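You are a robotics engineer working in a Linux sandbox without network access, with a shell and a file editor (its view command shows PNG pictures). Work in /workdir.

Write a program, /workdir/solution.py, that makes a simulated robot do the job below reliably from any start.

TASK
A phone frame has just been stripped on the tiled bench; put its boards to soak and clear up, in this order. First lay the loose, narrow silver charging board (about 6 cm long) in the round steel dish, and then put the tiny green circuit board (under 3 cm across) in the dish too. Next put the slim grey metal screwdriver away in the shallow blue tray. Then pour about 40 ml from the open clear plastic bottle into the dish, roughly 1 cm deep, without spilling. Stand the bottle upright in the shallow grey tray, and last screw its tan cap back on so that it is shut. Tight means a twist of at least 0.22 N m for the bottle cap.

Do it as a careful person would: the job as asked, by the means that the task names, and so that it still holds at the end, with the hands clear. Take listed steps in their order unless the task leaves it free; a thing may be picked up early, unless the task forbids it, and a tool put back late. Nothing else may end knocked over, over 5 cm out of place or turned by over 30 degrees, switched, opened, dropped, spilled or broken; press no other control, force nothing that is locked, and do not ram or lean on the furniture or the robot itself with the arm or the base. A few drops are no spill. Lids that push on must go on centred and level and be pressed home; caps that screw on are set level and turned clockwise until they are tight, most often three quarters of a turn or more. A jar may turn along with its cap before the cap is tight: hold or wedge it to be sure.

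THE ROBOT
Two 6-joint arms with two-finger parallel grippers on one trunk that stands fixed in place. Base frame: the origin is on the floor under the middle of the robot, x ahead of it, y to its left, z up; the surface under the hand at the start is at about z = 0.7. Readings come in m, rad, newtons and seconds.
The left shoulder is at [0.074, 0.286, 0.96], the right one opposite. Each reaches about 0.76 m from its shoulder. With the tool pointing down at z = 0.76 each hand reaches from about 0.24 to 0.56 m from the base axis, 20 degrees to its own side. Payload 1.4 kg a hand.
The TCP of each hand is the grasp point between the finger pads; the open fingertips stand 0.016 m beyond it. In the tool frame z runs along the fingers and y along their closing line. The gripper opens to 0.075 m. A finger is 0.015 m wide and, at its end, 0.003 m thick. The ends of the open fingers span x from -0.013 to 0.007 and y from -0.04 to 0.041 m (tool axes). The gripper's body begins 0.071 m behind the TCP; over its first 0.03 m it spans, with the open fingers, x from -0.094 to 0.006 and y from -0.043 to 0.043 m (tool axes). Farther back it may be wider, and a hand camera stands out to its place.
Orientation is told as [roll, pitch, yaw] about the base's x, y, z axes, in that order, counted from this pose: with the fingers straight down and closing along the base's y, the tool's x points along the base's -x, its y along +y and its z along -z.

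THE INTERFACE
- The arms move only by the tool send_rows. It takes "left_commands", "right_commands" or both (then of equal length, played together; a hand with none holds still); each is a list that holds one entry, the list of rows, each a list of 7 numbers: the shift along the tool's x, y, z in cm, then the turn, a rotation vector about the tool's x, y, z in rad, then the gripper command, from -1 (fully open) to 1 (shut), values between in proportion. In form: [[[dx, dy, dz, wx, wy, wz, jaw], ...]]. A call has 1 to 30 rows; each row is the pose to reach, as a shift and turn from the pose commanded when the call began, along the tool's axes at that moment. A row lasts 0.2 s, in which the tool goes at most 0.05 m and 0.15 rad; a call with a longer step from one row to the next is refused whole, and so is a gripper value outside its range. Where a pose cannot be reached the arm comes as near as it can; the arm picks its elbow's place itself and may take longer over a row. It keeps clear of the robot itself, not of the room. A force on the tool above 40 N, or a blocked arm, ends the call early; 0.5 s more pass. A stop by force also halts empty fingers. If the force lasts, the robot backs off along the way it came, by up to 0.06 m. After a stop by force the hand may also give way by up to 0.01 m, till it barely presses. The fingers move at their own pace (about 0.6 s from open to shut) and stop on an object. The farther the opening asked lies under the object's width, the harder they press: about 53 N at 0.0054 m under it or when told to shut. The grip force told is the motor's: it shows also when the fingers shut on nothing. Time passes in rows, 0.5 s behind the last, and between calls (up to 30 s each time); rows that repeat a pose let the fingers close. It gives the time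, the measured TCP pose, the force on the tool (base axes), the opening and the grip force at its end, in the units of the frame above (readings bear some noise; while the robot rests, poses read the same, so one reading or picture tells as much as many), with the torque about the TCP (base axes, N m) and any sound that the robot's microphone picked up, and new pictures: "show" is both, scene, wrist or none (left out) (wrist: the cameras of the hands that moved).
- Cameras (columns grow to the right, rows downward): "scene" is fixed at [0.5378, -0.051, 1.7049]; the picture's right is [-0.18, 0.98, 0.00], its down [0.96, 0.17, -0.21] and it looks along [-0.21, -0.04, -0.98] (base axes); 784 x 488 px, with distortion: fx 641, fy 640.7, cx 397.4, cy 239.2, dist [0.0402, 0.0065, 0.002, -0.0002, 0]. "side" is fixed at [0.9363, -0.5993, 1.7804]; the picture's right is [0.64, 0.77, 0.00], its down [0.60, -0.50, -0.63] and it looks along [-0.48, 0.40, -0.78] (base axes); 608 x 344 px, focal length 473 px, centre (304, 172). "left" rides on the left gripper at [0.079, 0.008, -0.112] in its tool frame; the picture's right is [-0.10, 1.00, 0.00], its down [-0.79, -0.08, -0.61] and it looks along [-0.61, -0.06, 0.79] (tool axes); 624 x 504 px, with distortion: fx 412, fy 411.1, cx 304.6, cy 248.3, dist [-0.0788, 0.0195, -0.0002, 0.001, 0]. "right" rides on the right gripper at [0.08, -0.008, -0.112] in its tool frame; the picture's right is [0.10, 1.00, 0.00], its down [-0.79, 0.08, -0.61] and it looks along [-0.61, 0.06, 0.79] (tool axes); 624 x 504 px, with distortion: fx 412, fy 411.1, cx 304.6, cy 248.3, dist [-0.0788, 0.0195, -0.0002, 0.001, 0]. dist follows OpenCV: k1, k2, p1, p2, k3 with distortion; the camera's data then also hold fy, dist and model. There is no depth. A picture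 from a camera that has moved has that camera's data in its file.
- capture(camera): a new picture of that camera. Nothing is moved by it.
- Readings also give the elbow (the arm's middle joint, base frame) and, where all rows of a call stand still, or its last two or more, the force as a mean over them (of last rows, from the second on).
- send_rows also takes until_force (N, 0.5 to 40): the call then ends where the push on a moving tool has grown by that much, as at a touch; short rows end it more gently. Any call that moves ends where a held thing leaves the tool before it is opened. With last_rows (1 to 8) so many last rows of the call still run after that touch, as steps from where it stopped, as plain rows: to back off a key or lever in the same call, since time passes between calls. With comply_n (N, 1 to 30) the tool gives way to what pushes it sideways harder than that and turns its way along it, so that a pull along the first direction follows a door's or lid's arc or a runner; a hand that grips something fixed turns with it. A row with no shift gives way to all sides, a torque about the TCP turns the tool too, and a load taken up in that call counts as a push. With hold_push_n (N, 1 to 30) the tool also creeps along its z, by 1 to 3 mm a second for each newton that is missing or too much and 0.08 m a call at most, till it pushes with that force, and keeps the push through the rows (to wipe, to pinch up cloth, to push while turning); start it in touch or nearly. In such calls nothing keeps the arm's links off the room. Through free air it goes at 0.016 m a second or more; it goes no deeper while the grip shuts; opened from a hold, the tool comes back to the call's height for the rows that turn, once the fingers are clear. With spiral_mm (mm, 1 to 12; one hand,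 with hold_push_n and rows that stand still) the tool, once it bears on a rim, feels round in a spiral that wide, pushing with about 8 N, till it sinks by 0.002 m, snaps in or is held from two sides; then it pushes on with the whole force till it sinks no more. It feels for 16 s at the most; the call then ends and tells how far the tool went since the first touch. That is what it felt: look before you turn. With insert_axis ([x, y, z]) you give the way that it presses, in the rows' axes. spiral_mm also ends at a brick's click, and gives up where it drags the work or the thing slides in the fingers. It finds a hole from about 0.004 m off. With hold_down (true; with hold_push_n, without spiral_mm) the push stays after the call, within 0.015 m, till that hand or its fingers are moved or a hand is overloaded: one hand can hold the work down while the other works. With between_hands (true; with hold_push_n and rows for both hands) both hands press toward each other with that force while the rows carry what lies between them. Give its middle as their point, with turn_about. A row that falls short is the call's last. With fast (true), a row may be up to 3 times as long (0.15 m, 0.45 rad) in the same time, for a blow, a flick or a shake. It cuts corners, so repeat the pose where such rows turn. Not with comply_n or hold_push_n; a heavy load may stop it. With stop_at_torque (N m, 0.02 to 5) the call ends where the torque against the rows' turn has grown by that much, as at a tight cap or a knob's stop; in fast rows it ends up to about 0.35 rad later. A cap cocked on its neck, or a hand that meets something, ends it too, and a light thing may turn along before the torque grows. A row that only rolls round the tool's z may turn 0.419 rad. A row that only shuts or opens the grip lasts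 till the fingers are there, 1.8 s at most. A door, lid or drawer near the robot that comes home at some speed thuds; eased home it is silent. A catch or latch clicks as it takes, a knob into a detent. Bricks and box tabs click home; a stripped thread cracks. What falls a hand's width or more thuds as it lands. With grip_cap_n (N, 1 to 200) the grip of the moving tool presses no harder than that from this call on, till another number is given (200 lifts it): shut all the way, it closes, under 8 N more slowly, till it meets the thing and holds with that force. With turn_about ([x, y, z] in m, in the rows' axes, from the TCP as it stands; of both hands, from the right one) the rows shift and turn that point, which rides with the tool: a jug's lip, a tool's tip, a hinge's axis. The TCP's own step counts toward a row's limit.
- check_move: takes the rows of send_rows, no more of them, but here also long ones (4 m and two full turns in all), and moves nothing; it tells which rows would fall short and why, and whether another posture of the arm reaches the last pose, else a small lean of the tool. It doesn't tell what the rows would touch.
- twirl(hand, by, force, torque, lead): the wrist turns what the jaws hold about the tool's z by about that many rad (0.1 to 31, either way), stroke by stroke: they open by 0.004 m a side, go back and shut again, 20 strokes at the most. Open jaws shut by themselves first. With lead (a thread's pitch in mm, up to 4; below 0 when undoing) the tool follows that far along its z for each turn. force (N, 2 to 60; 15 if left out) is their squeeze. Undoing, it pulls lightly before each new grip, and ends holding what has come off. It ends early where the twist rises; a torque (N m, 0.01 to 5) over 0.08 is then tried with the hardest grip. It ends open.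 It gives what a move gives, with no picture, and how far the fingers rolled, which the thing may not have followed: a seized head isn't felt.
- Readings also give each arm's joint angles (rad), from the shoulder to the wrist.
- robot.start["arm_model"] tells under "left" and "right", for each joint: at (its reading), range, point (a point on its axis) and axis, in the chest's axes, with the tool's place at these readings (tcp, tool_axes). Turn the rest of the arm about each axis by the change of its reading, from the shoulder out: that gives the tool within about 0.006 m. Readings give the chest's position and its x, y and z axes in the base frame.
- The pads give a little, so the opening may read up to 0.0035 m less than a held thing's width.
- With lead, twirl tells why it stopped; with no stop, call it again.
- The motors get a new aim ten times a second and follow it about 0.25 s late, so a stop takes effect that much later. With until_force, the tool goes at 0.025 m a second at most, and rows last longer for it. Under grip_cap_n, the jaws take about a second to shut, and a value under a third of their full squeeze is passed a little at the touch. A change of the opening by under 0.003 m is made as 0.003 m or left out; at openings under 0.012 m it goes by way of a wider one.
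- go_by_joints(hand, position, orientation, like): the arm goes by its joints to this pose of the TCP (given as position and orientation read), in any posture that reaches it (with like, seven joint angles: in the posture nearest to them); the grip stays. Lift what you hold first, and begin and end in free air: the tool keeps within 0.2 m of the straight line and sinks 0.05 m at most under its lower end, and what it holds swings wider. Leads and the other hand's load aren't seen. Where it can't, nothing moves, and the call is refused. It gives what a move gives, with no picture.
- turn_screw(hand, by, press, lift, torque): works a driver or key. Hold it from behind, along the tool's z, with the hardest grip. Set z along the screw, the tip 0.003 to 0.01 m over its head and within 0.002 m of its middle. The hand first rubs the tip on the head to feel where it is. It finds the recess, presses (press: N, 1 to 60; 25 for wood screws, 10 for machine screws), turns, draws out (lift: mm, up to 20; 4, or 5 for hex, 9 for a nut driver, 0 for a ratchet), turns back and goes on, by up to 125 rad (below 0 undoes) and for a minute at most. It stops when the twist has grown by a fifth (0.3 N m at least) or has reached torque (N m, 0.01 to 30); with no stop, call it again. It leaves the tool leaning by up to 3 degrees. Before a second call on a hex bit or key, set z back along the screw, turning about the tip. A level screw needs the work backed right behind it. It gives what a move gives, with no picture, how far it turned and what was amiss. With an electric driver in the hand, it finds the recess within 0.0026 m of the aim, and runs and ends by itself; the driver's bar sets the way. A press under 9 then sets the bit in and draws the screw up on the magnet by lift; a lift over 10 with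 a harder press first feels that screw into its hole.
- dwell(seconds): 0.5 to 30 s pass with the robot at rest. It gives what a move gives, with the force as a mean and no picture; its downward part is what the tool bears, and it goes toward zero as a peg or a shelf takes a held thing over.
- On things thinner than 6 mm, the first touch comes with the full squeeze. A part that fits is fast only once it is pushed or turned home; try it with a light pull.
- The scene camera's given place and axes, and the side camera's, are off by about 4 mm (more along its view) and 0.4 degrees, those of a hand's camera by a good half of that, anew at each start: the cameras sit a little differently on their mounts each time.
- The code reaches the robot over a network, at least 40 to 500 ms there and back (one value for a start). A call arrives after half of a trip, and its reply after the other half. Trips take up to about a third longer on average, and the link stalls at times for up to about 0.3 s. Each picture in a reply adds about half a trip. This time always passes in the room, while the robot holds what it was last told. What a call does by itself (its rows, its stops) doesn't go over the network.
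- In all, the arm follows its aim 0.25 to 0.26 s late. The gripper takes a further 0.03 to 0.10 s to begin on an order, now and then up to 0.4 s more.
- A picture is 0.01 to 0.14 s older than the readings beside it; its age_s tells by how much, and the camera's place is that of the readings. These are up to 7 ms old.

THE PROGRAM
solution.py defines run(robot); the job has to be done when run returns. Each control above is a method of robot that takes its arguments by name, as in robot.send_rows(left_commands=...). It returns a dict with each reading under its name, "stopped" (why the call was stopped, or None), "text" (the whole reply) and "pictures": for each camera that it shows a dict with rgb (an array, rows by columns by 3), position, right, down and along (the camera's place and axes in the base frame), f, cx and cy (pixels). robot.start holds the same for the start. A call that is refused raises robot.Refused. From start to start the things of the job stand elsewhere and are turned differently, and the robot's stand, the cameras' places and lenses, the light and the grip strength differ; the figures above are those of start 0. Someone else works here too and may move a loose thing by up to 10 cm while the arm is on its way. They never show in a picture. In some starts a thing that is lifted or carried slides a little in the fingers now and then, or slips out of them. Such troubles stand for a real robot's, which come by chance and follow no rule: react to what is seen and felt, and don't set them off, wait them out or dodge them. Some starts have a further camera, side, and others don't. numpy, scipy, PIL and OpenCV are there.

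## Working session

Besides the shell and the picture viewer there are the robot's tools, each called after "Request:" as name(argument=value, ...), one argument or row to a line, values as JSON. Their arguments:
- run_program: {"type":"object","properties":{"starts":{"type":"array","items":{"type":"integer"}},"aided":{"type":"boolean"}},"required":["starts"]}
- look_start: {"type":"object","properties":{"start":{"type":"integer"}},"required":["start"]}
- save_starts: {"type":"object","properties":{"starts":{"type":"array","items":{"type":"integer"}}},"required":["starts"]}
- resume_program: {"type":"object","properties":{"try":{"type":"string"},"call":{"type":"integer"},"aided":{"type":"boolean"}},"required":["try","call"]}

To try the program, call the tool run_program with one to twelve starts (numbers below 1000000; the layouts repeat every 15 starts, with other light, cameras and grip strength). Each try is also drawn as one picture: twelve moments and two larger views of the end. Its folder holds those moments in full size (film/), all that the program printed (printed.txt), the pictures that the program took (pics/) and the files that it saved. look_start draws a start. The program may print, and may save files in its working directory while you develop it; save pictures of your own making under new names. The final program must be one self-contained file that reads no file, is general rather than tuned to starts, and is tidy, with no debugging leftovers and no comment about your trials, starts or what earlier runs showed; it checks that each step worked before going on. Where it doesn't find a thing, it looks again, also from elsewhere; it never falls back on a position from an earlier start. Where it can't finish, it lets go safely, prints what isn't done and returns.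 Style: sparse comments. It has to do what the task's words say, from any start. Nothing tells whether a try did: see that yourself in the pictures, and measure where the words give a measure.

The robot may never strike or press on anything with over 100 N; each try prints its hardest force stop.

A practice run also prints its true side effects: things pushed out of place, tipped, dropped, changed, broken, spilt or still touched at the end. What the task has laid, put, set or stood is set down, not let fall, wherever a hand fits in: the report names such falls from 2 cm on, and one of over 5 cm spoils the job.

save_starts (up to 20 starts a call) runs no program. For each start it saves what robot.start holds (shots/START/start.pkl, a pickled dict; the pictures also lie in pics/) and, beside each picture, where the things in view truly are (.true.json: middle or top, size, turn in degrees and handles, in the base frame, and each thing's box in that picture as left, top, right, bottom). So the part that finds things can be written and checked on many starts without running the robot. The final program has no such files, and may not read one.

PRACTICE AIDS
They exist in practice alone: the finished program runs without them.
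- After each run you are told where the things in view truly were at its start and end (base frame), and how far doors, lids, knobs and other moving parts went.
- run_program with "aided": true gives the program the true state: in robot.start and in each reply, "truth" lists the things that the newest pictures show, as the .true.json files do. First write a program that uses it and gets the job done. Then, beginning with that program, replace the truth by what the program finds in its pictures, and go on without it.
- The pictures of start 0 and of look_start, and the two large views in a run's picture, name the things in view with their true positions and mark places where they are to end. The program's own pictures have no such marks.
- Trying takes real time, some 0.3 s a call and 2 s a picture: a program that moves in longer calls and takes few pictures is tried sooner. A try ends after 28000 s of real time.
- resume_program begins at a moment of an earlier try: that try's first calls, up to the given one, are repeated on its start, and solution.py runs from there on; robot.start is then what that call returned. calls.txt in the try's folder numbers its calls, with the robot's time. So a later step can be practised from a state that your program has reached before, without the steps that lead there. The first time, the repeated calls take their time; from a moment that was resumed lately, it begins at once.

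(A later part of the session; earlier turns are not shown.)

```bash
cd /workdir/dev; cat p_pour.py
```

```text
LIP = np.array([0.012, 0, 0.156])
TILTS, LIP_HEIGHTS = rad([60, 75, 85, 95, 105, 118]), [0.135, 0.095, 0.074, 0.066, 0.064, 0.064]
ROLLS = rad([100, 50, 0, -50, -100])
BACK_OFF, CAP_GRASP = 0.09, 0.159
DOSE, ML_PER_M = 40, 4600
ML_PER_DEGREE = rad([96, 100, 104, 108, 118]), [12, 9, 5.5, 3.5, 1.5]
DEPTHS = np.arange(-24, 88) * 0.00025


def depth_in(before, after, known):
    """The liquid's depth, from two unrolled pictures of the dish's far wall and its depth in the first.

    Refraction lifts the floor's edge, which tells the depth roughly; the top of the bluer band tells it closely."""
    old, new = (np.gradient(np.exp(wall[..., 0]), axis=0)[12:] for wall in (before, after))
    lift = np.argmax([(old[:36] * new[k:k + 36]).sum() / norm(new[k:k + 36]) for k in range(24)])
    rough = known + (DEPTHS[lift] - DEPTHS[0]) / 0.37
    steps = np.correlate(np.median((after - before)[..., 1], 1), np.repeat([0.1, -0.1], 10), "same") * (DEPTHS < 0.018)
    top = DEPTHS[steps > 0.028].max(initial=0)
    if top < known + 0.002:
        return rough
    close = DEPTHS[(steps * (DEPTHS > top - 0.0025)).argmax()]
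    return close + 0.3 * np.clip(rough - close, -0.002, 0.002)


class Pourer(Tidier):
    """Pours with one hand while the other hand's camera watches the level."""

    def __init__(self, robot):
        super().__init__(robot)
        self.poured, self.tilt, self.viewpoints = 0, rad(88), []

    def tilted(self, hold, tilt, toward, spin):
        """The tool's pose that keeps the bottle's lip over the dish."""
        frame = turn_about(UP, toward) @ turn_about([0, 1.0, 0], tilt)
        lip = self.things["dish"].foot + UP * np.interp(tilt, TILTS, LIP_HEIGHTS) - heading(toward) * 0.013
        return hold.tool(lip - frame @ LIP, frame @ turn_about(UP, spin))

    def choose_pour(self, arm, hold):
        toward, spin = grid(rad(np.arange(0, 360, 10)), rad(np.arange(-100, 101, 10)))
        balls = np.vstack([hand_balls(0.07), hold.balls])
        cost = 0.4 * abs(spin)
        for tilt in TILTS:
            shifts = [0, CARRY] if tilt == TILTS[0] else [0]
            cost += self.strain(arm, *self.tilted(hold, tilt, toward, spin), balls, ["bottle"], shifts) / len(TILTS)
        return cost.min(), toward[cost.argmin()], spin[cost.argmin()]

    def capping_strain(self, arm, feet):
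        return np.mean([self.strain(arm, feet + UP * CAP_GRASP, tool_axes(bearing(feet - arm.base) + roll), hand_balls(0.04), ["bottle", "cap"])
                        for roll in ROLLS], 0)

    def choose_stand(self, arm, hold):
        """Where in the grey tray the bottle can be stood, let go of, and capped from above."""
        x, y = grid(np.linspace(-0.04, 0.04, 5), [-0.01, 0, 0.01])
        feet = self.things["grey tray"].carry(np.c_[x, y, 0 * x + FLOORS["grey tray"]])
        spot, yaw = grid(range(len(x)), rad(np.arange(0, 360, 10)))
        p, R = hold.tool(feet[spot], turn_about(UP, yaw))
        cost = (5 * abs(x) + 20 * abs(y) + 2 * np.min([self.capping_strain(each, feet) for each in self.arms], 0))[spot]
        cost += self.strain(arm, p, R, hand_balls(FULL_OPENING), ["bottle"], [0, CARRY, -R[:, :, 2] * BACK_OFF])
        return cost.min(), p[cost.argmin()], R[cost.argmin()]

    def choose_clasp(self, bottle):
        """The arm and tool pose for taking the bottle by its sides."""
        least, best = np.inf, None
        for arm, lean, height in itertools.product(self.arms, rad([58, 65]), (0.07, 0.08)):
            yaw = bearing(bottle.foot - arm.base) + rad(np.arange(-60, 61, 5))
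            R = tool_axes(yaw, lean)
            p = bottle.foot + UP * height + R[:, :, 2] * 0.006
            cost = 50 * height + self.strain(arm, p, R, hand_balls(FULL_OPENING), ["bottle"], [0, UP * 0.015, -R[:, :, 2] * BACK_OFF])
            k = (cost + 0.3 * norm(arm.reach(p, R)[0] - arm.q, axis=1) + 0.3 * abs(yaw - yaw.mean())).argmin()
            if cost[k] < least:
                hold = Hold(bottle, p[k], R[k])
                total = cost[k] + self.choose_pour(arm, hold)[0] + self.choose_stand(arm, hold)[0]
                least, best = (total, (arm, p[k], R[k])) if total < least else (least, best)
        if not best:
            raise Trouble("no hand can get at the bottle")
        return best

    def look_at_bottle(self, views, span):
        """Fit the bottle's outline from first guesses up to span round its last place."""
        old, shifts = self.things["bottle"], np.arange(-span, span + 1e-6, 0.01)
        guesses = [old.shifted([x, y, 0]) for x in shifts for y in shifts]
        counts = [refine(views, guess, (12, 6, 2.5), 0.002) for guess in guesses]
        if max(counts) < 35 * (len(views) + 1):
            self.doubts.append(old)
            raise Trouble("the bottle is not where it was seen")
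        found = guesses[np.argmax(counts)]
        self.things["bottle"] = old.shifted(found.pose - old.pose)
        return found.foot

    def look_across(self, view):
        """Correct the bottle's place only across the line of sight."""
        bottle, seen = self.things["bottle"], copy.copy(self.things["bottle"])
        refine([view], seen, (12, 6, 2.5), 0.002)
        across = heading(bearing(bottle.foot - view.t) + np.pi / 2)
        bottle.pose = bottle.pose + across * np.clip((seen.foot - bottle.foot) @ across, -0.006, 0.006)

    def clasp(self, arm, p, R, just_seen=False):
        """Close in on the bottle by sight, since it only just fits between the fingers."""
        arm.jaw, back, grasp = -1.0, -R[:, 2] * BACK_OFF, p - self.things["bottle"].foot
        self.go(arm, p + back, R)
        for share, span in ((1, 0.03), (0.7, 0.01)):
            arm.line(p + back * share, R)
            if just_seen:
                self.look_across(self.shoot(arm))
            else:
                self.look_at_bottle([self.shoot(arm)], span)
            p = self.things["bottle"].foot + grasp
            arm.line(p + back * share, R)
        arm.settle(p + back * 0.6, R, 0.0006)
        arm.line(p, R, step=0.005)
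        arm.grip(0, rows=4, grip_cap_n=200)
        if not 0.06 < arm.width < 0.072:
            raise Trouble("the bottle is not between the fingers")

    def unclasp(self, arm):
        arm.grip(FULL_OPENING)
        p, R = arm.pose()
        arm.line(p - R[:, 2] * BACK_OFF, R, step=0.006)

    def check_grip(self, arm):
        self.shoot(arm)

    def take_bottle(self):
        self.need("bottle", "dish", "grey tray")
        arm, p, R = self.choose_clasp(self.things["bottle"])
        self.clasp(arm, p, R)
        p, R = arm.pose()
        arm.hold = Hold(self.things.pop("bottle"), p, R)
        self.check_grip(arm)
        arm.line(p + UP * 0.015, R, step=0.004)
        arm.line(p + UP * 0.015 - R[:, 2] * BACK_OFF / 2, R, step=0.008)
        self.check_grip(arm)
        return arm

    def choose_watch(self, arm, pourer):
        """A pose from which the free hand sees the dish's far wall, low enough for the liquid to show."""
        dish = self.things["dish"]
        yaw, roll, slope, distance = grid(rad(np.arange(0, 360, 15)), rad(np.arange(-90, 91, 30)), rad([30, 35, 42]), [0.22, 0.26, 0.3, 0.34, 0.38])
        sight = heading(yaw) * np.cos(slope)[:, None] - UP * np.sin(slope)[:, None]
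        R = turn(sight * roll[:, None]) @ tool_axes(yaw, np.arccos(-GAZE[0]) - slope)
        eyes = dish.foot + UP * 0.02 - sight * distance[:, None]
        p = eyes - R @ arm.eye
        cost = self.strain(arm, p, R, hand_balls(FULL_OPENING), shifts=[0]) + 6 * distance + 2 * slope + 0.1 * abs(roll)
        free = np.isfinite(cost)
        apart = self.gap_between_arms(arm, arm.reach(p[free], R[free])[0], hand_balls(FULL_OPENING))
        cost[free] += np.where(apart > 0, 0.003 / (abs(apart) + 0.0005), np.inf)
        rays = np.linspace(dish.foot + UP * 0.012 + heading(yaw + np.array([[-0.7], [0], [0.7]])) * 0.038, eyes, 30)
        gaps = [thing.distance(rays) for thing in self.things.values() if thing is not dish]
        gaps.append(self.distance_to(pourer, rays, [pourer.q, self.claims[pourer][0]]) - 0.007)
        cost = np.where(np.min(gaps, (0, 1, 2)) > 0, cost + 0.1 / (p[:, 0] - 0.16).clip(1e-3), np.inf)
        k = cheapest(cost + sum(2 * (norm(eyes - tried, axis=1) < 0.07) for tried in self.viewpoints), "the free hand cannot watch the dish")
        self.viewpoints.append(eyes[k])
        return p[k], R[k]

    def sight_dish(self, arm):
        """A picture of the dish, and its place in it."""
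        view, dish = self.shoot(arm), copy.copy(self.things["dish"])
        if refine([view], dish, (6, 4, 2.5), 0.003) < 45 or norm(dish.foot - self.things["dish"].foot) > 0.012:
            del self.things["dish"]
            raise Trouble("the dish is not under the bottle")
        return view, dish

    def prepare_pour(self, arm):
        """Bring both hands into place, so far apart that the robot will not halt them with the bottle tilted."""
        watcher = self.other(arm)
        cost, *way = self.choose_pour(arm, arm.hold)
        cheapest(cost, "the dish is out of the bottle's reach")
        poses = [self.tilted(arm.hold, tilt, *way) for tilt in TILTS]
        self.go(arm, poses[0][0] + CARRY, poses[0][1])
        self.claims, watcher.jaw = {arm: [arm.solve(*pose) for pose in poses]}, -1.0
        self.go(watcher, *self.choose_watch(watcher, arm))
        nearer = watcher.pose()[0] - self.sight_dish(watcher)[1].foot
        if arm.is_hindered([arm.solve(p + nearer / norm(nearer) * 0.015, R) for p, R in poses]):
            raise Trouble("the hands are too close together at the dish")
        arm.line(*poses[0], step=0.008)
        return way

    def gauge(self, arm, first, dish, known):
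        """The still liquid's depth; first is the hand's picture of the dish at the known depth."""
        z, around = np.meshgrid(DEPTHS + FLOORS["dish"], np.linspace(-0.7, 0.7, 70), indexing="ij")
        wall = dish.foot + heading(bearing(dish.foot - first.t) + around) * (0.0368 + 0.18 * z)[..., None] + UP * z[..., None]
        depths = [self.poured / ML_PER_M]
        while len(depths) < 2 or len(depths) < 6 and abs(depths[-1] - depths[-2]) > 0.0007:
            self.robot.dwell(seconds=1.5)
            view, seen = self.shoot(arm), copy.copy(dish)
            # A resting arm creeps.
            view.t, view.R = first.t + view.given[0] - first.given[0], view.given[1] @ first.given[1].T @ first.R
            if refine([view], seen, (6, 4, 2.5)) < 30 or norm(seen.foot - dish.foot) > 0.006:
                raise Trouble("the dish is no longer under the bottle")
            depths.append(depth_in(first.sample(first.project(wall)), view.sample(view.project(wall)), known))
        return np.median(depths[1:][-3:]) if len(depths) == 6 else depths[-1]

    def pour(self):
        """Let out a little at a time, tilting back in between, since only still liquid shows its level."""
        arm = self.holder() or self.take_bottle()
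        if "dish" not in self.things:
            self.need("dish")
        way, watcher = self.prepare_pour(arm), self.other(arm)
        (first, dish), known = self.sight_dish(watcher), self.poured / ML_PER_M
        for _ in range(16):
            if self.poured > DOSE - 2 or self.tilt >= TILTS[-1]:
                break
            self.check_grip(arm)
            tilt = min(self.tilt + rad(min(24, DOSE - self.poured) / np.interp(self.tilt, *ML_PER_DEGREE)), TILTS[-1])
            path = [arm.solve(*self.tilted(arm.hold, each, *way)) for each in tilt - (tilt - TILTS[0]) * np.linspace(1, 0, 26) ** 2]
            try:
                arm.follow(path)
                self.tilt = tilt
                self.robot.dwell(seconds=3)
                arm.follow(path[::-2] + path[:1])
            except Stopped:
                arm.glide(path[:1], 0.6)
                if not arm.holds:
                    raise
            self.poured = self.gauge(watcher, first, dish, known) * ML_PER_M
        p, R = self.tilted(arm.hold, TILTS[0], *way)
        arm.line(p + CARRY, R, step=0.008)
        self.claims = {}
        verdict = "Poured" if abs(self.poured - DOSE) < 0.25 * DOSE else f"Not done as asked: instead of {DOSE} ml, poured"
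        print(f"{verdict} about {self.poured:.0f} ml.")
        return True

    def stand(self):
        arm = self.holder() or self.take_bottle()
        for _ in range(2):
            cost, p, R = self.choose_stand(arm, arm.hold)
            cheapest(cost, "the grey tray is out of the bottle's reach")
            self.go(arm, p + CARRY, R)
            view, tray = self.overhead(), self.things["grey tray"].foot[:2]
            scores, poses = view.scores("grey tray", tray - 0.11, tray + 0.11, view.free)
            if norm(poses[scores.argmax(), :2] - tray) < 0.012:
                break
            self.need("grey tray")
        else:
            self.go(arm, p + CARRY, R)
        self.check_grip(arm)
        arm.line(p + UP * 0.015, R, step=0.008)
        arm.settle(p + UP * 0.015, R)
        arm.line(p, R, step=0.003, push=2)
        (p, R), hold, arm.hold = arm.pose(), arm.hold, None
        self.things["bottle"] = Thing("bottle", (p + R @ hold.foot) * [1, 1, 0], BENCH + FLOORS["grey tray"])
        self.unclasp(arm)
        self.look_at_bottle([self.shoot(arm)], 0.01)
        self.finished.add("bottle")
        return True
```

```bash
cd /workdir/dev; cat p_world.py p_plan.py
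```

```text
def prism(points, half, corner=0.0, wall=0.0):
    """Signed distance to a centred upright box with rounded corners, hollow if it has a wall."""
    corner = min(corner, *half[:2])
    x, y, z = np.moveaxis(abs(points) - half + [corner, corner, 0], -1, 0)
    side = np.hypot(np.maximum(x, 0), np.maximum(y, 0)) + np.minimum(np.maximum(x, y), 0) - corner
    side = abs(side + wall / 2) - wall / 2 if wall else side
    return np.hypot(np.maximum(side, 0), np.maximum(z, 0)) + np.minimum(np.maximum(side, z), 0)


def flanks(profile, eye):
    """The outline of an upright body of revolution as seen from eye, and its tangents."""
    r, _, z = gaussian_filter1d(along(profile, 800)[0], 5, axis=0, mode="nearest").T
    slope = np.gradient(r) / np.gradient(z)
    cos = (r - (z - eye[2]) * slope) / np.hypot(*eye[:2])
    r, z, slope, cos = np.array([r, z, slope, cos])[:, np.logical_and.accumulate(abs(cos) < 0.95)]
    points, tangents = [np.zeros((0, 3))], [np.zeros((0, 3))]
    for side in (-1, 1) if len(r) > 1 else ():
        out = heading(bearing(eye) + side * np.arccos(cos))
        line = out * r[:, None] + UP * z[:, None]
        even = KDTree(line).query(along(line, 70)[0])[1]
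        points.append(line[even])
        tangents.append(np.cross(out - UP * slope[:, None], line - eye)[even])
    return np.vstack(points), np.vstack(tangents)


class Thing:
    def __init__(self, name, pose, floor=BENCH):
        self.name, self.shape, self.pose, self.floor = name, SHAPES[name], np.array(pose, float), floor
        self.capped = False

    @property
    def foot(self):
        return np.r_[self.pose[:2], self.floor]

    def shifted(self, shift):
        other = copy.copy(self)
        other.pose = self.pose + shift
        return other

    def distance(self, points):
        shape = self.shape
        local = (points - self.foot) @ turn_about(UP, self.pose[2])
        return prism(local, [*shape.outline.max(0), shape.top], 0.01 if shape.period else shape.radius, shape.wall)

    def carry(self, points):
        return points @ turn_about(UP, self.pose[2]).T + self.foot

    def edge(self, eye):
        """The outline seen from eye, in the thing's own frame, and its tangents in the room."""
        shape, M = self.shape, turn_about(UP, self.pose[2])
        if self.name == "bottle":
            points, tangents = flanks(BOTTLE, eye - self.foot)
            if self.capped:
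                rim, way = along(np.c_[disc(0.016), np.full(36, 0.159)], 90)
                points, tangents = np.vstack([points, rim]), np.vstack([tangents, way])
            return points @ M, tangents
        points = shape.points + UP * shape.height
        if shape.taper is not None:
            wall = shape.normals - UP * shape.taper / shape.height
            faces = (((eye - self.foot) @ M - points) * wall).sum(1) > 0
            points = points - np.outer(faces, UP * shape.height) - faces[:, None] * shape.normals * shape.taper
        return points, shape.tangents @ M.T


def match_things(view, things, reach):
    view.matches = []
    for thing in things:
        points, tangents = thing.edge(view.t)
        if len(points):
            good, pixels, normals = view.match(thing.carry(points), tangents, reach)
            view.matches += [(thing, points[good], pixels, normals)] if good.sum() >= 12 else []


def refine(views, thing, reaches, rise=1e-5):
    """Slide the thing, and lift it by about rise, till its outline lies on edges; tells how many points do."""
    moved, pull = np.zeros(4), np.array([0.02, 0.02, rise, 0.3]) ** -2.0
    for reach in np.repeat(reaches, 2):
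        rows = [np.zeros((0, 5))]
        for view in views:
            match_things(view, [thing], reach)
            for _, points, *seen in view.matches:
                miss, gain = view.misfit(thing.carry(points), *seen)
                rows.append(np.c_[miss, gain, np.cross(thing.carry(points) - thing.foot, gain)[:, 2]])
        miss, J = np.vstack(rows)[:, 0], np.vstack(rows)[:, 1:]
        weight = 0.25 / ((reach / 5) ** 2 + miss ** 2)
        step = np.linalg.solve(np.diag(pull) + J.T * weight @ J, -pull * moved - J.T @ (weight * miss))
        moved, thing.pose, thing.floor = moved + step, thing.pose + step[[0, 1, 3]], thing.floor + step[2]
    return (abs(miss) < 1).sum()


def agreement(view):
    """How many matched edge points of the view the model explains, and their share."""
    misses = [view.misfit(thing.carry(points), *seen)[0] for thing, points, *seen in view.matches]
    close = abs(np.concatenate(misses + [[9]])) < 1
    return close.sum(), close.mean()


def fit_mount(arm, views):
    """Move the hand's camera till the fingers lie where its pictures, laid over each other, show them."""
    arm.eye, view = arm.told_eye, copy.copy(views[0])
    view.image, view.free = np.mean([each.image for each in views], 0), np.ones_like(view.free)
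    edges = [along(finger(FINGER_EDGE, side, view.width)[::side], 50) for side in (-1, 1)]
    points, tangents = (np.vstack(part) @ view.axes.T for part in zip(*edges))
    for reach in (16, 16, 12, 8, 5, 3, 3):
        view.place()
        good, pixels, normals = view.match(view.tcp + points, tangents, reach, np.array([1.0, 0, 0]))
        miss, gain = view.misfit(view.tcp + points[good], pixels, normals)
        weight = 1 / np.hypot(miss, reach / 2)
        arm.eye = arm.eye + np.linalg.lstsq(gain * weight[:, None], miss * weight, rcond=None)[0] @ view.axes
    for each in views:
        each.place()


def aim_roughly(view, things, span):
    """Turn the view's camera, by up to span, so that the things' outlines fall on edges."""
    edges = [thing.edge(view.t) for thing in things]
    points = np.vstack([thing.carry(edge[0]) for thing, edge in zip(things, edges)])
    way = view.slopes(points, np.vstack([edge[1] for edge in edges])) @ [1, 1j]
    slope = cv2.Sobel(view.image, -1, 1, 0) + 1j * cv2.Sobel(view.image, -1, 0, 1)
    edge = (slope ** 2).sum(2)
    edge = edge / (abs(edge) + max(25 * np.median(abs(edge)), 0.03)) * view.free
    edge = cv2.GaussianBlur(np.float32(np.dstack([edge.real, edge.imag])), (0, 0), 2.5)
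    edge[[0, -1]], edge[:, [0, -1]] = 0, 0
    facing, best = -np.conj(way / (abs(way) + 1e-9)) ** 2, (-np.inf, None)
    tilts = np.array(list(itertools.product(np.arange(-span, span, rad(0.35)), repeat=2)))
    for roll in np.arange(-span, span + 1e-3, rad(1)):
        rolled = view.t + (points - view.t) @ turn(view.R[:, 2] * roll)
        flow = [view.slopes(rolled, np.cross(rolled - view.t, axis)) for axis in view.R.T[:2]]
        found = view.sample(view.project(rolled) + np.tensordot(tilts, flow, 1), edge)
        fit = found[..., 0] @ facing.real - found[..., 1] @ facing.imag
        best = max(best, (fit.max(), tuple(view.R @ [*tilts[fit.argmax()], roll])))
    view.noise[3:] += best[1]
    view.place()


def adjust(views, things, arms=(), scale=0.5, rounds=3):
    """Fit the things' poses, the arms' faults and each view's own error to the matched edges."""
    blocks = [(thing, thing.pose, thing.pose.copy(), np.array([0.02, 0.02, 0.3])) for thing in things]
    blocks += [(arm, arm.faults, arm.USUAL_FAULTS, arm.FAULT_SPREAD) for arm in arms] + [(view, view.noise, 0, view.spread) for view in views]
    ends = np.cumsum([len(block[1]) for block in blocks])
    columns = {id(block[0]): np.arange(end - len(block[1]), end) for block, end in zip(blocks, ends)}
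    for _ in range(rounds):
        pull = np.concatenate([spread ** -2.0 for *_, spread in blocks])
        for view in views:
            pull[columns[id(view)]] /= 1 + np.mean((view.noise / view.spread) ** 2) / 4
        H, g = np.diag(pull), pull * np.concatenate([value - mean for _, value, mean, _ in blocks])
        for view in views:
            for thing, points, pixels, normals in view.matches:
                points = thing.carry(points)
                miss, gain = view.misfit(points, pixels, normals)
                camera = -np.hstack([gain, np.cross(points - view.t, gain)])
                parts = [(view, camera), (thing, np.c_[gain[:, :2], np.cross(points - thing.foot, gain)[:, 2]])]
                parts += [(view.arm, camera @ view.moves)] if view.arm else []
                at, J = (np.hstack(part) for part in zip(*[(columns[id(owner)], J) for owner, J in parts if id(owner) in columns]))
                weight = 0.25 / (scale ** 2 + miss ** 2)
                H[np.ix_(at, at)] += J.T @ (J * weight[:, None])
                g[at] += J.T @ (weight * miss)
        step = np.linalg.solve(H, -g)
        for owner, value, *_ in blocks:
            value += step[columns[id(owner)]]
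        for view in views:
            view.place()
    return H


@functools.cache
def hand_balls(width):
    """Balls (x, y, z, radius) that cover the hand, in the tool's frame."""
    balls = [(0.079, 0, -0.112, 0.027), (0.035, 0, -0.125, 0.025)] + [(-0.044, 0, z, 0.04) for z in (-0.13, -0.18, -0.23)]
    balls += [(x, y, -0.083, 0.017) for x in np.linspace(-0.083, -0.005, 4) for y in np.linspace(-0.045, 0.045, 4)]
    for z, r in ((0.0145, 0.0015), (0.005, 0.002), (-0.005, 0.003), (-0.016, 0.004), (-0.03, 0.007), (-0.048, 0.01)):
        spine = np.linspace(0.76 * z - 0.016 + r, 0.0065 - r, 3)
        balls += [(x, side * (width / 2 + r), z, r) for x in spine for side in (-1, 1)]
    balls += [(x, side * (width / 2 + 0.012), -0.062, 0.013) for x in np.linspace(-0.08, -0.005, 5) for side in (-1, 1)]
    return np.array(balls)


def balls_of(arm):
    return np.vstack([hand_balls(round(arm.width, 3)), *([arm.hold.balls] if arm.hold else [])])


def bulk(arm, q, balls):
    """Centres and radii of the hand's balls and of those that cover the arm, for any stack of postures."""
    p, R, _, P = arm.forward(q + arm.error(q))
    links = np.linspace(P[..., 1:4, :], P[..., 2:5, :], 8, axis=-2).reshape(q.shape[:-1] + (24, 3))
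    return np.concatenate([p[..., None, :] + balls[:, :3] @ flip(R), links], -2) + arm.shift, np.r_[balls[:, 3], [0.04] * 24]


class Hold:
    """A thing in the hand, with its frame given in the tool's."""

    def __init__(self, thing, p, R):
        self.thing, self.name, self.taken, shape = thing, thing.name, (p, R), thing.shape
        yaw = thing.pose[2] if shape.period else bearing(R[:, 1]) - np.pi / 2
        self.foot, self.axes = (thing.foot - p) @ R, R.T @ turn_about(UP, yaw)
        rings = np.vstack([shape.points[::4] + UP * z for z in np.linspace(0, shape.top, int(shape.top / 0.025) + 1)])
        if self.name == "screwdriver":
            # Pictures tell least about where along its length it lies.
            rings[:, 0] *= 1.4
        self.balls = np.c_[self.foot + rings @ self.axes.T, np.zeros(len(rings))]

    def tool(self, foot, axes):
        R = axes @ self.axes.T
        return foot - R @ self.foot, R


# Centre, half size and corner radius of the robot's crossbar and shoulders, and of what bounds its work space, from the bench's front.
BODY = [((0, 0, 0.833), (0.166, 0.6, 0.027), 0), *[((0.06, y, 0.9), (0.065, 0.065, 0.135), 0.065) for y in (-0.3, 0.3)]]
BOUNDS = [((0.96, 0, 1.23), (0.5, 1, 0.3), 0), ((0.3, 1.03, 1), (1, 0.5, 1), 0)]
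AREA = np.array([[0.17, -0.48], [0.78, 0.56]])
HOVER = UP * 0.05
GAZE = np.array([-0.37, 0, 0.93])


class Room:
    """Where the things are, and how the arms get round them."""

    def __init__(self, robot):
        self.robot, self.arms = robot, [Arm(robot, hand) for hand in HANDS]
        self.things, self.parked, self.claims = {}, set(), {}
        self.berth, self.front = 0.04, AREA[0, 0]
        self.random = np.random.default_rng(0)

    def other(self, arm):
        return self.arms[arm is self.arms[0]]

    def distance_to(self, arm, points, postures=None):
        """How far the points are from the arm, its hand and its load, wherever it is or is about to be."""
        centres, radii = bulk(arm, np.array(postures or [arm.q, *self.claims.get(arm, [])]), balls_of(arm))
        gaps, nearest = KDTree(centres.reshape(-1, 3)).query(points)
        return gaps - radii[nearest % len(radii)]

    def gaps(self, arm, q, balls, skip=(), sink=0.0):
        """The gap between the balls and each obstacle; fingers and load may come nearer to the bench by sink."""
        centres, as_read = (p[..., None, :] + balls[:, :3] @ flip(R) for p, R in (arm.pose(q), arm.forward(q)[:2]))
        gaps = [centres[..., 2] - BENCH + sink * (balls[:, 3] < 0.012)]
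        gaps += [prism(as_read - centre, *size) for centre, *size in BODY]
        gaps += [prism(centres - [self.front, 0, 0] - centre, *size) for centre, *size in BOUNDS]
        gaps += [thing.distance(centres) for name, thing in self.things.items() if name not in skip]
        return (np.array(gaps) - balls[:, 3]).min(-1)

    def gap_between_arms(self, arm, q, balls):
        centres, radii = bulk(arm, q, balls)
        return (self.distance_to(self.other(arm), centres) - radii).min(-1) - 0.025

    def strain(self, arm, p, R, balls, skip=(), shifts=(0 * HOVER, HOVER / 2, HOVER)):
        """A cost for each pose and its shifts that grows without bound near a joint's limit or an obstacle."""
        joints, margins = zip(*[arm.reach(p + shift, R) for shift in shifts])
        margin, gap = np.min(margins, 0) - 0.02, np.zeros(len(p))
        if margin.max() > 0:
            gap[margin > 0] = np.min([self.gaps(arm, q[margin > 0], balls, skip, 0.03) for q in joints], (0, 1))
        return np.where(gap > 0, 0.04 / (abs(margin) + 0.01) + 0.004 / (abs(gap) + 0.0005), np.inf)

    def route(self, arm, goal, skip=()):
        """Two waypoints that lead clear of everything; a load stays low, near upright and over the bench."""
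        balls, best = balls_of(arm), np.linspace(arm.q, goal, 4)
        for spread in (0, 0.15, 0.4, 0.25, 0.1, *[0.8, 0.4, 0.2, 0.1, 0.05] * 3):
            noise = self.random.normal(size=(50 if spread else 1, 4, 6)) * np.array([[0], [1], [1], [0]])
            ways = best + noise * np.linspace(0, spread, len(noise))[:, None, None]
            q = np.linspace(ways[:, :-1], ways[:, 1:], 12, axis=2).reshape(len(ways), -1, 6)
            p, R = arm.pose(q)
            gaps = self.gaps(arm, q, balls, skip)
            if self.other(arm) not in self.parked:
                gaps = np.r_[gaps, [self.gap_between_arms(arm, q, balls)]]
            wanted = np.min([gaps[..., [end]] + 0.3 * norm(p - p[:, [end]], axis=2) for end in (0, -1)], 0).clip(max=self.berth)
            lack = np.maximum(wanted - gaps, 0).max((0, 2)) + np.maximum(min(0.04, arm.slack(best).min()) - arm.slack(ways).min(1), 0)
            cost = 200 * lack + norm(np.diff(ways, axis=1), axis=2).sum(1)
            if arm.hold:
                upright, ahead = (R @ arm.hold.axes)[..., 2, 2], p[..., 0]
                cost += 10 * p[..., 2].mean(1)
                for value, slack in ((upright, 0.1), (ahead, 0)):
                    cost += 30 * np.maximum(value[:, [0, -1]].min(1) - slack - value.min(1), 0)
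            best, lack = ways[cost.argmin()], lack[cost.argmin()]
            if lack < 0.001 and spread < 0.2:
                break
        if lack > self.berth / 2:
            raise Trouble(f"there is no clear way for the {arm.hand} arm")
        return best[1:]

    def go(self, arm, p, R, skip=()):
        if not self.claims:
            self.park([self.other(arm)])
        self.parked.discard(arm)
        arm.glide(self.route(arm, arm.solve(p, R), skip), 0.6 if arm.hold else 1)

    def park(self, arms):
        self.claims = {}
        for arm in sorted(arms, key=lambda arm: bool(arm.hold)):
            if arm not in self.parked:
                lean = np.arccos(-arm.hold.axes[2, 2]) if arm.hold else 0.0
                p = arm.base + [0.16 + 0.24 * np.sin(lean), 0.13 * np.sign(arm.base[1]), 0.97]
                arm.glide(self.route(arm, arm.solve(p, tool_axes(0.0, lean))), 0.6 if arm.hold else 1)
                self.parked.add(arm)

    def lookouts(self, arm, points, nearest=0.2):
        """Random clear poses of the hand, and which of the points its camera sees from each."""
        aims, spread = self.random.choice(points, 1500), self.random.uniform
        yaw, (roll, side, lean) = bearing(aims - arm.base), rad(spread([-90, -20, -25], [90, 20, 55], (len(aims), 3))).T
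        R = turn(heading(yaw) * side[:, None]) @ turn(heading(yaw - np.pi / 2) * lean[:, None]) @ tool_axes(yaw + roll)
        p = aims - R @ arm.eye - R @ GAZE * spread(nearest, 0.38, (len(aims), 1))
        q, margin = arm.reach(p, R)
        good = (margin > 0.12) & (self.gaps(arm, q, hand_balls(FULL_OPENING)).min(0) > self.berth + 0.01)
        p, R = p[good], R[good]
        x, y, z = np.moveaxis((points - (p + R @ arm.eye)[:, None]) @ R @ arm.lens, 2, 0)
        return p, R, (abs(x) < 0.65 * z) & (y > -0.52 * z) & (y < 0.12 * z) & (z < 0.45)
```

```bash
cd /workdir/dev; cat p_job.py p_run.py p_eyes.py
```

```text
# Spots to pinch a thing at are x, y, heading in degrees, width and cost. The chip is too thin for a leaning hand,
# and the fingers stop just under its width, since a harder pinch can shoot it away.
Grip = collections.namedtuple("Grip", "opening shut force leans spots")
LEANS = range(-32, 44, 4)
GRIPS = {"charger": Grip(0.034, 0, 25, LEANS, [(0, 0, 0, 0.016, 0)]),
         "chip": Grip(0.043, 0.0185, 200, [0], [(0.011, 0, angle, 0.0235, abs(angle + 7) / 20) for angle in (-13, -7, -1)]),
         "screwdriver": Grip(0.028, 0, 25, LEANS, [(-0.002, 0, 0, 0.008, 0)]),
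         "cap": Grip(0.054, 0, 200, [0], [(0, 0, angle, 0.032, 0) for angle in range(0, 180, 20)])}
FLOORS = {"dish": 0.004, "blue tray": 0.002, "grey tray": 0.002}
CARRY = UP * 0.04


class Tidier(Eyes):
    """Carries small things to where they belong."""

    def places(self, arm, name, home):
        """Foot, yaw, tilt and cost of each way to lay the thing in its home."""
        box = self.things[home]
        spots = [np.linspace(-0.03, 0.03, 3) * (home != "dish")] * 2
        x, y, yaw, tilt = grid(*map(np.unique, spots), rad(np.arange(0, 360, 10)), rad(range(-30, 31, 10) if name == "chip" else [0]))
        lift = FLOORS[home] + 0.0015 + (name == "chip") * (0.005 + 0.014 * abs(tilt))
        return box.carry(np.c_[x, y, lift]), yaw, tilt, 10 * np.hypot(x, y) + 2 * tilt ** 2

    def waysides(self, home):
        """Free spots between the arms, from which the one nearer to the home could take over."""
        x, y = grid(self.front + np.arange(0.05, 0.3, 0.02), np.arange(-0.2, 0.21, 0.02))
        feet = np.c_[x, y, 0 * x + BENCH]
        near, far = sorted((arm.base + UP * BENCH for arm in self.arms), key=lambda base: norm(base - self.things[home].foot))
        free = np.all([thing.distance(feet) > 0.04 for thing in self.things.values()], 0) & (norm(feet - far, axis=1) < 0.54)
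        cost = np.where(free, 20 * abs(norm(feet - near, axis=1) - 0.36), np.inf)
        spot, yaw = grid(np.argsort(cost)[:40], rad(np.arange(0, 360, 20)))
        return feet[spot] + UP * 0.0015, yaw, 0 * yaw, cost[spot] + abs(np.sin(yaw - bearing(feet[spot] - near)))

    def choose_place(self, arm, hold, width, feet, yaw, tilt, cost):
        p, R = hold.tool(feet, turn_about(UP, yaw) @ turn_about(hold.axes[1], tilt))
        balls = np.vstack([hand_balls(round(width + 0.009, 3)), hold.balls])
        lift = CARRY / 2 if hold.name == "cap" else CARRY
        cost = cost + self.strain(arm, p, R, balls, [hold.name], [0, lift / 2, lift])
        cost = cost + 0.1 * norm(arm.reach(p, R)[0] - arm.q, axis=1)
        return cost.min(), p[cost.argmin()], R[cost.argmin()]

    def choose_grip(self, thing, places):
        """The cost, arm, tool pose and width of the easiest pinch from which one of the places is in reach."""
        grip = GRIPS[thing.name]
        kind, half_turn, lean = grid(range(len(grip.spots)), [0, np.pi], rad(grip.leans))
        x, y, angle, width, extra = np.array(grip.spots, float)[kind].T
        R = tool_axes(thing.pose[2] + rad(angle) + half_turn, lean)
        p, best = thing.carry(np.c_[x, y, 0 * x]) - fingertips(R, lean), (np.inf,)
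        # A fingertip that sinks beyond the bench's front catches on it.
        extra[p[:, 0] - abs(R[:, 0, 1]) * grip.opening / 2 < self.front + 0.005] = np.inf
        for arm, goals in zip(self.arms, places):
            cost = self.strain(arm, p, R, hand_balls(grip.opening), [thing.name]) + 4 * lean ** 2 + extra
            cost += 0.3 * norm(arm.reach(p + HOVER, R)[0] - arm.q, axis=1)
            for k in np.argsort(cost):
                if cost[k] < best[0]:
                    total = cost[k] + self.choose_place(arm, Hold(thing, p[k], R[k]), width[k], *goals)[0]
                    best = (total, arm, p[k], R[k], width[k]) if total < best[0] else best
        return best

    def best_grip(self, thing, home):
        best = self.choose_grip(thing, [self.places(arm, thing.name, home) for arm in self.arms])
        if len(best) == 1:
            cost, *rest = self.choose_grip(thing, [self.waysides(home)] * 2)
            return cost + 5, *rest
        return best

    def drag(self, name, home):
        """Slide a thing that no hand can pinch to a better spot, under the closed fingertips."""
        thing, ways = self.things[name], []
        others = [other for other in self.things.values() if other is not thing]
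        for shift in np.vstack([heading(rad(np.arange(0, 360, 30))) * length for length in (0.05, 0.1)]):
            swept = np.linspace(0, shift, 8)[:, None] + thing.carry(thing.shape.points)
            gaps = np.min([other.distance(swept) for other in others], (0, 2))
            if gaps.min() >= min(gaps[0], 0.005) and swept[-1, :, 0].min() > self.front + 0.02:
                cost = min(self.best_grip(thing.shifted(shift), home)[0], 20) + 60 * norm(shift)
                ways.append((cost + 20 * norm(thing.foot + shift - self.things[home].foot) - 20 * gaps[-1], shift))
        yaw, lean = grid(rad(np.arange(0, 360, 15)), rad(LEANS))
        R = tool_axes(yaw, lean)
        p, costs = thing.foot + UP * thing.shape.top - fingertips(R, lean), [np.inf]
        for _, shift in sorted(ways, key=lambda way: way[0]):
            shifts = [0, HOVER, shift / 2, shift, shift + HOVER]
            costs = [self.strain(arm, p, R, hand_balls(0), [name], shifts) + lean ** 2 for arm in self.arms]
            if np.isfinite(costs).any():
                break
        side, k = divmod(cheapest(np.ravel(costs), f"no hand can get at the {name}"), len(p))
        arm, p, R = self.arms[side], p[k], R[k]
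        arm.jaw = -0.2
        self.go(arm, p + HOVER, R)
        p = p - thing.foot + self.look(arm, name).foot
        arm.grip(0, grip_cap_n=15)
        arm.land(p, R, 3)
        p[2] = arm.pose()[0][2]
        arm.line(p + shift, R, step=0.004, push=3)
        arm.line(p + shift + HOVER, R, step=0.006)

    def pick(self, name, home):
        """The arm that has picked the thing up; None if it had to be dragged first."""
        grip = GRIPS[name]
        for looks in range(5):
            _, *best = self.best_grip(self.things[name], home)
            if not best:
                return self.drag(name, home)
            arm, p, R, width = best
            if looks and arm.is_near(p + HOVER, R):
                break
            arm.jaw = 1 - 2 * grip.opening / FULL_OPENING
            self.go(arm, p + HOVER, R)
            self.look(arm, name)
        else:
            raise Trouble(f"the {name} does not hold still")
        arm.land(p, R, 3)
        arm.grip(grip.shut, rows=5, grip_cap_n=grip.force)
        if abs(arm.width - width) > 0.0035 or arm.value("grasp_force") < 6:
            self.doubts += [self.things[name]] * (name != "chip")
            raise Trouble(f"the {name} is not between the fingers")
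        arm.hold = Hold(self.things.pop(name), p, R)
        self.lifted.add(name)
        self.released.discard(name)
        arm.line(p + CARRY, R, step=0.006)
        return arm

    def fetch(self, name, home):
        """The arm that holds the thing and reaches its home; None if it has only been brought nearer."""
        arm = self.holder()
        if not arm:
            self.find(name)
            arm = self.pick(name, home)
        if not arm or np.isfinite(self.choose_place(arm, arm.hold, arm.width, *self.places(arm, name, home))[0]):
            return arm
        cost, p, R = self.choose_place(arm, arm.hold, arm.width, *self.waysides(home))
        cheapest(cost, f"there is no place in reach for the {name}")
        self.go(arm, p + CARRY, R)
        self.set_down(arm, p, R)

    def put(self, arm, home):
        for looks in range(5):
            cost, p, R = self.choose_place(arm, arm.hold, arm.width, *self.places(arm, arm.hold.name, home))
            cheapest(cost, f"the {home} is out of reach")
            if looks and arm.is_near(p + CARRY, R):
                return self.set_down(arm, p, R)
            self.go(arm, p + CARRY, R)
            self.look(arm, home)
        raise Trouble(f"the {home} does not hold still")

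    def set_down(self, arm, p, R):
        arm.settle(p + UP * 0.032, R, 0.0015, 3)
        arm.line(p, R, step=0.005)
        arm.grip(max(arm.width + 0.012, 0.019))
        arm.hold = None
        arm.line(p + HOVER, R, step=0.008)

    def holder(self):
        return next((arm for arm in self.arms if arm.hold), None)

    def recover(self):
        """After a mishap: let empty fingers open, and draw back from the bench and the bottle."""
        self.claims, busy = {}, [arm for arm in self.arms if arm not in self.parked]
        for arm in busy:
            if not arm.holds:
                arm.hold = None
                with contextlib.suppress(Trouble):
                    arm.grip(min(arm.width + 0.012, FULL_OPENING), grip_cap_n=200)
        for arm in busy:
            back = CARRY if arm.hold else -0.045 * arm.pose()[1][:, 2]
            for shift in (back, back, CARRY, [0.02, 0, 0], CARRY):
                (p, R), bottle = arm.pose(), self.things.get("bottle")
                if p[2] < BENCH + 0.045 or bottle and bottle.distance(p) < 0.035:
                    with contextlib.suppress(Trouble):
                        arm.line(p + shift, R, step=0.008)

    def put_back(self):
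        """Set down what is held where it was taken."""
        if arm := self.holder():
            p, R = arm.hold.taken
            self.go(arm, p + UP * 0.015, R)
            arm.line(p, R, step=0.003)
            self.things[arm.hold.name], arm.hold = arm.hold.thing, None
            self.recover()

    def persist(self, step, *arguments, tries=14):
        """Repeat a step till it reports success."""
        for _ in range(tries):
            try:
                if step(*arguments):
                    return
            except (Trouble, LookupError, ValueError) as trouble:
                print(f"Trying again: {trouble}.")
                self.recover()
        raise Trouble("it would not work after several tries")

    def stow(self, name, home):
        """One try at getting the thing into its home; tells whether it is seen to lie there."""
        if not self.holder():
            self.need(home)
            if name not in self.lifted:
                self.before = self.interior(home)
            elif self.lies_in(name, home):
                self.finished.add(name)
                self.things.pop(name, None)
                return True
        if arm := self.fetch(name, home):
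            self.put(arm, home)
            self.released.add(name)

    def lies_in(self, name, home):
        """Two of three signs will do: it was let go there, something new shows there, it shows nowhere else."""
        change = self.interior(home) - self.before
        change = cv2.GaussianBlur(norm(change - np.median(change, (0, 1)), axis=2), (0, 0), 1.5)
        shows = (change > 0.12).sum() * 1e-6 > 0.25 * cv2.contourArea(np.float32(SHAPES[name].outline))
        return sum([name in self.released, shows, name not in self.things]) >= 2

    def interior(self, home):
        """The floor of a dish or tray in the last overhead picture, in cells of a millimetre."""
        box = self.things[home]
        half = box.shape.outline.max(0) - 0.01
        x, y = np.meshgrid(*(np.arange(-size, size, 0.001) for size in half))
        cells = self.latest.sample(self.latest.project(box.carry(np.dstack([x, y, 0 * x + 0.005]))))
        return cells * (bool(box.shape.period) | (np.hypot(x, y) < half[0]))[..., None]


def fingertips(R, lean):
    """The way from the TCP to where the leaning fingertips touch the bench."""
    return R[..., 0] * np.clip(0.02 * lean, -0.004, 0.004)[:, None] + R[..., 2] * 0.016


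def run(robot):
    job = Capper(robot)
    steps = [("finding the things", job.calibrate),
             ("laying the charging board in the dish", job.stow, "charger", "dish"),
             ("putting the small board in the dish", job.stow, "chip", "dish"),
             ("putting the screwdriver in the blue tray", job.stow, "screwdriver", "blue tray"),
             ("pouring 40 ml into the dish", job.pour),
             ("standing the bottle in the grey tray", job.stand),
             ("screwing the cap on", job.close),
             ("tightening the cap", job.tighten)]
    try:
        while steps:
            job.persist(*steps[0][1:])
            steps.pop(0)
    except Trouble as trouble:
        print(f"Stopping: {trouble}. Not done: {'; '.join(step[0] for step in steps)}.")
        with contextlib.suppress(Trouble):
            job.put_back()
    with contextlib.suppress(Trouble):
        job.park(job.arms)


LANDMARKS = ("blue tray", "grey tray", "phone", "dish")


class Eyes(Room):
    """Finds the things, and learns from them how the arms truly stand."""

    def __init__(self, robot):
        super().__init__(robot)
        self.scene = self.latest = self.before = None
        self.lifted, self.released, self.finished, self.doubts = set(), set(), set(), []

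    def shoot(self, arm):
        return HandView(self.robot.capture(camera=arm.hand)["pictures"][arm.hand], arm)

    def overhead(self):
        view = View(self.robot.capture(camera="scene")["pictures"]["scene"])
        view.noise[:] = self.scene.noise if self.scene else 0
        view.place()
        for arm in self.arms:
            view.hide(*bulk(arm, arm.q, balls_of(arm)))
        return view

    def detect(self, view, name, old=None, least=-0.3):
        """The thing at its best fit in the view, favouring its old place; None if nothing fits."""
        low, high = old.pose[:2] + [[-0.13], [0.13]] if old and view.arm else AREA
        larger = [self.things[other] for other in itertools.takewhile(name.__ne__, SHAPES) if other in self.things]
        scores, poses = view.scores(name, low, high, view.without(larger), self.front)
        if old:
            scores += 0.4 * np.exp(-(norm(poses[:, :2] - old.pose[:2], axis=1) / 0.03) ** 2)
        if name in GRIPS:
            scores[np.min([norm(poses[:, :2] - arm.base[:2], axis=1) for arm in self.arms], 0) > 0.58] = -9
        for doubted in self.doubts:
            scores -= 0.7 * (doubted.name == name and not view.arm) * (norm(poses[:, :2] - doubted.pose[:2], axis=1) < 0.025)
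        return Thing(name, poses[scores.argmax()]) if scores.max() > least else None

    def survey(self):
        """Clear the overhead camera's sight and bring all things' places up to date."""
        self.park(self.arms)
        view = self.latest = self.overhead()
        if not self.scene:
            self.front = view.bench_front()
        for name in SHAPES:
            if name in self.finished or any(arm.hold and arm.hold.name == name for arm in self.arms):
                continue
            old = self.things.pop(name, None)
            if new := self.detect(view, name, old):
                if name in LANDMARKS:
                    refine([view], new, (4, 3, 2))
                self.things[name] = old if old and norm(new.foot - old.foot) < 0.004 else new

    def find(self, name):
        """Search with the free hands' cameras, from high up, for what the overhead one does not show."""
        x, y = grid(*(np.arange(low, high, 0.025) for low, high in AREA.T))
        unseen = np.c_[x, y, 0 * x + BENCH][x > self.front]
        for arm in [arm for arm in self.arms for _ in range(8) if not arm.hold]:
            if name in self.things or not len(unseen):
                break
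            p, R, seen = self.lookouts(arm, unseen, 0.28)
            counts = seen.sum(1) * (p[:, 2] > BENCH + 0.18)
            if counts.max(initial=0) > 8:
                self.go(arm, p[counts.argmax()], R[counts.argmax()])
                view = self.shoot(arm)
                if found := self.detect(view, name, least=0.1):
                    self.things[name] = found
                view.free = cv2.erode(view.free, np.ones((61, 61)))
                unseen = unseen[~(seen[counts.argmax()] & view.shows(view.project(unseen)))]
        if name not in self.things:
            raise Trouble(f"the {name} is not to be seen")

    def need(self, *names):
        self.survey()
        for name in names:
            self.find(name)

    def calibrate(self):
        """Picture the large things from very different postures and fit each arm's faults to them."""
        self.scene = None
        self.survey()
        self.scene, marks = self.latest, [self.things[name] for name in LANDMARKS if name in self.things]
        if len(marks) < 2:
            raise Trouble("too few things are in sight to check the arms against")
        points, views = np.vstack([mark.carry(mark.shape.points) for mark in marks]), [self.scene]
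        match_things(self.scene, marks, 2.5)
        for arm in self.arms:
            self.berth, own, first = 0.04, [], HandView(self.robot.start["pictures"][arm.hand], arm)
            self.park([self.other(arm)])
            for count in range(12):
                p, R, seen = self.lookouts(arm, points, 0.3 if len(own) < 3 else 0.18)
                q = arm.reach(p, R)[0]
                novelty = np.min([norm((q - view.q) * [1.5, 1.5, 1.5, 1, 1, 0.6], axis=1) for view in own] or [1], 0)
                k = (novelty * np.minimum(seen.sum(1), 110 if own else 400)).argmax()
                self.go(arm, p[k], R[k])
                view = self.shoot(arm)
                fit_mount(arm, [view, first, *own])
                if self.register(view, marks, rad(3 if own else 8)):
                    own.append(view)
                    for slack in (10, 0.1):
                        view.spread = view.spread * slack
                        adjust(views + own, marks, self.arms, scale=1 if slack > 1 else 0.5)
                self.berth = 0.04 if len(own) < 3 else 0.02
                if len(own) == 8:
                    break
            if len(own) < 5:
                raise Trouble(f"the {arm.hand} hand's camera does not agree with the overhead one")
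            views += own
            for _ in range(2):
                for view in views:
                    match_things(view, marks, 2.5)
                adjust(views, marks, self.arms)
        self.berth, self.front = 0.015, self.scene.bench_front()
        return True

    @staticmethod
    def register(view, marks, span):
        aim_roughly(view, marks, span)
        spread, view.spread = view.spread, np.repeat([0.015, 0.06], 3)
        for reach in (12, 8, 5, 3):
            match_things(view, marks, reach)
            adjust([view], [], scale=reach / 5)
        view.spread, (count, share) = spread, agreement(view)
        return count > 40 and share > 0.5

    def look(self, arm, name):
        """Find a thing again from close by, as the hand sees it."""
        view, old = self.shoot(arm), self.things.pop(name)
        new = self.detect(view, name, old)
        if not new:
            self.doubts.append(old)
            raise Trouble(f"the {name} is not where it was seen")
        refine([view], new, (6, 4, 2.5))
        self.things[name] = new
        return new
```

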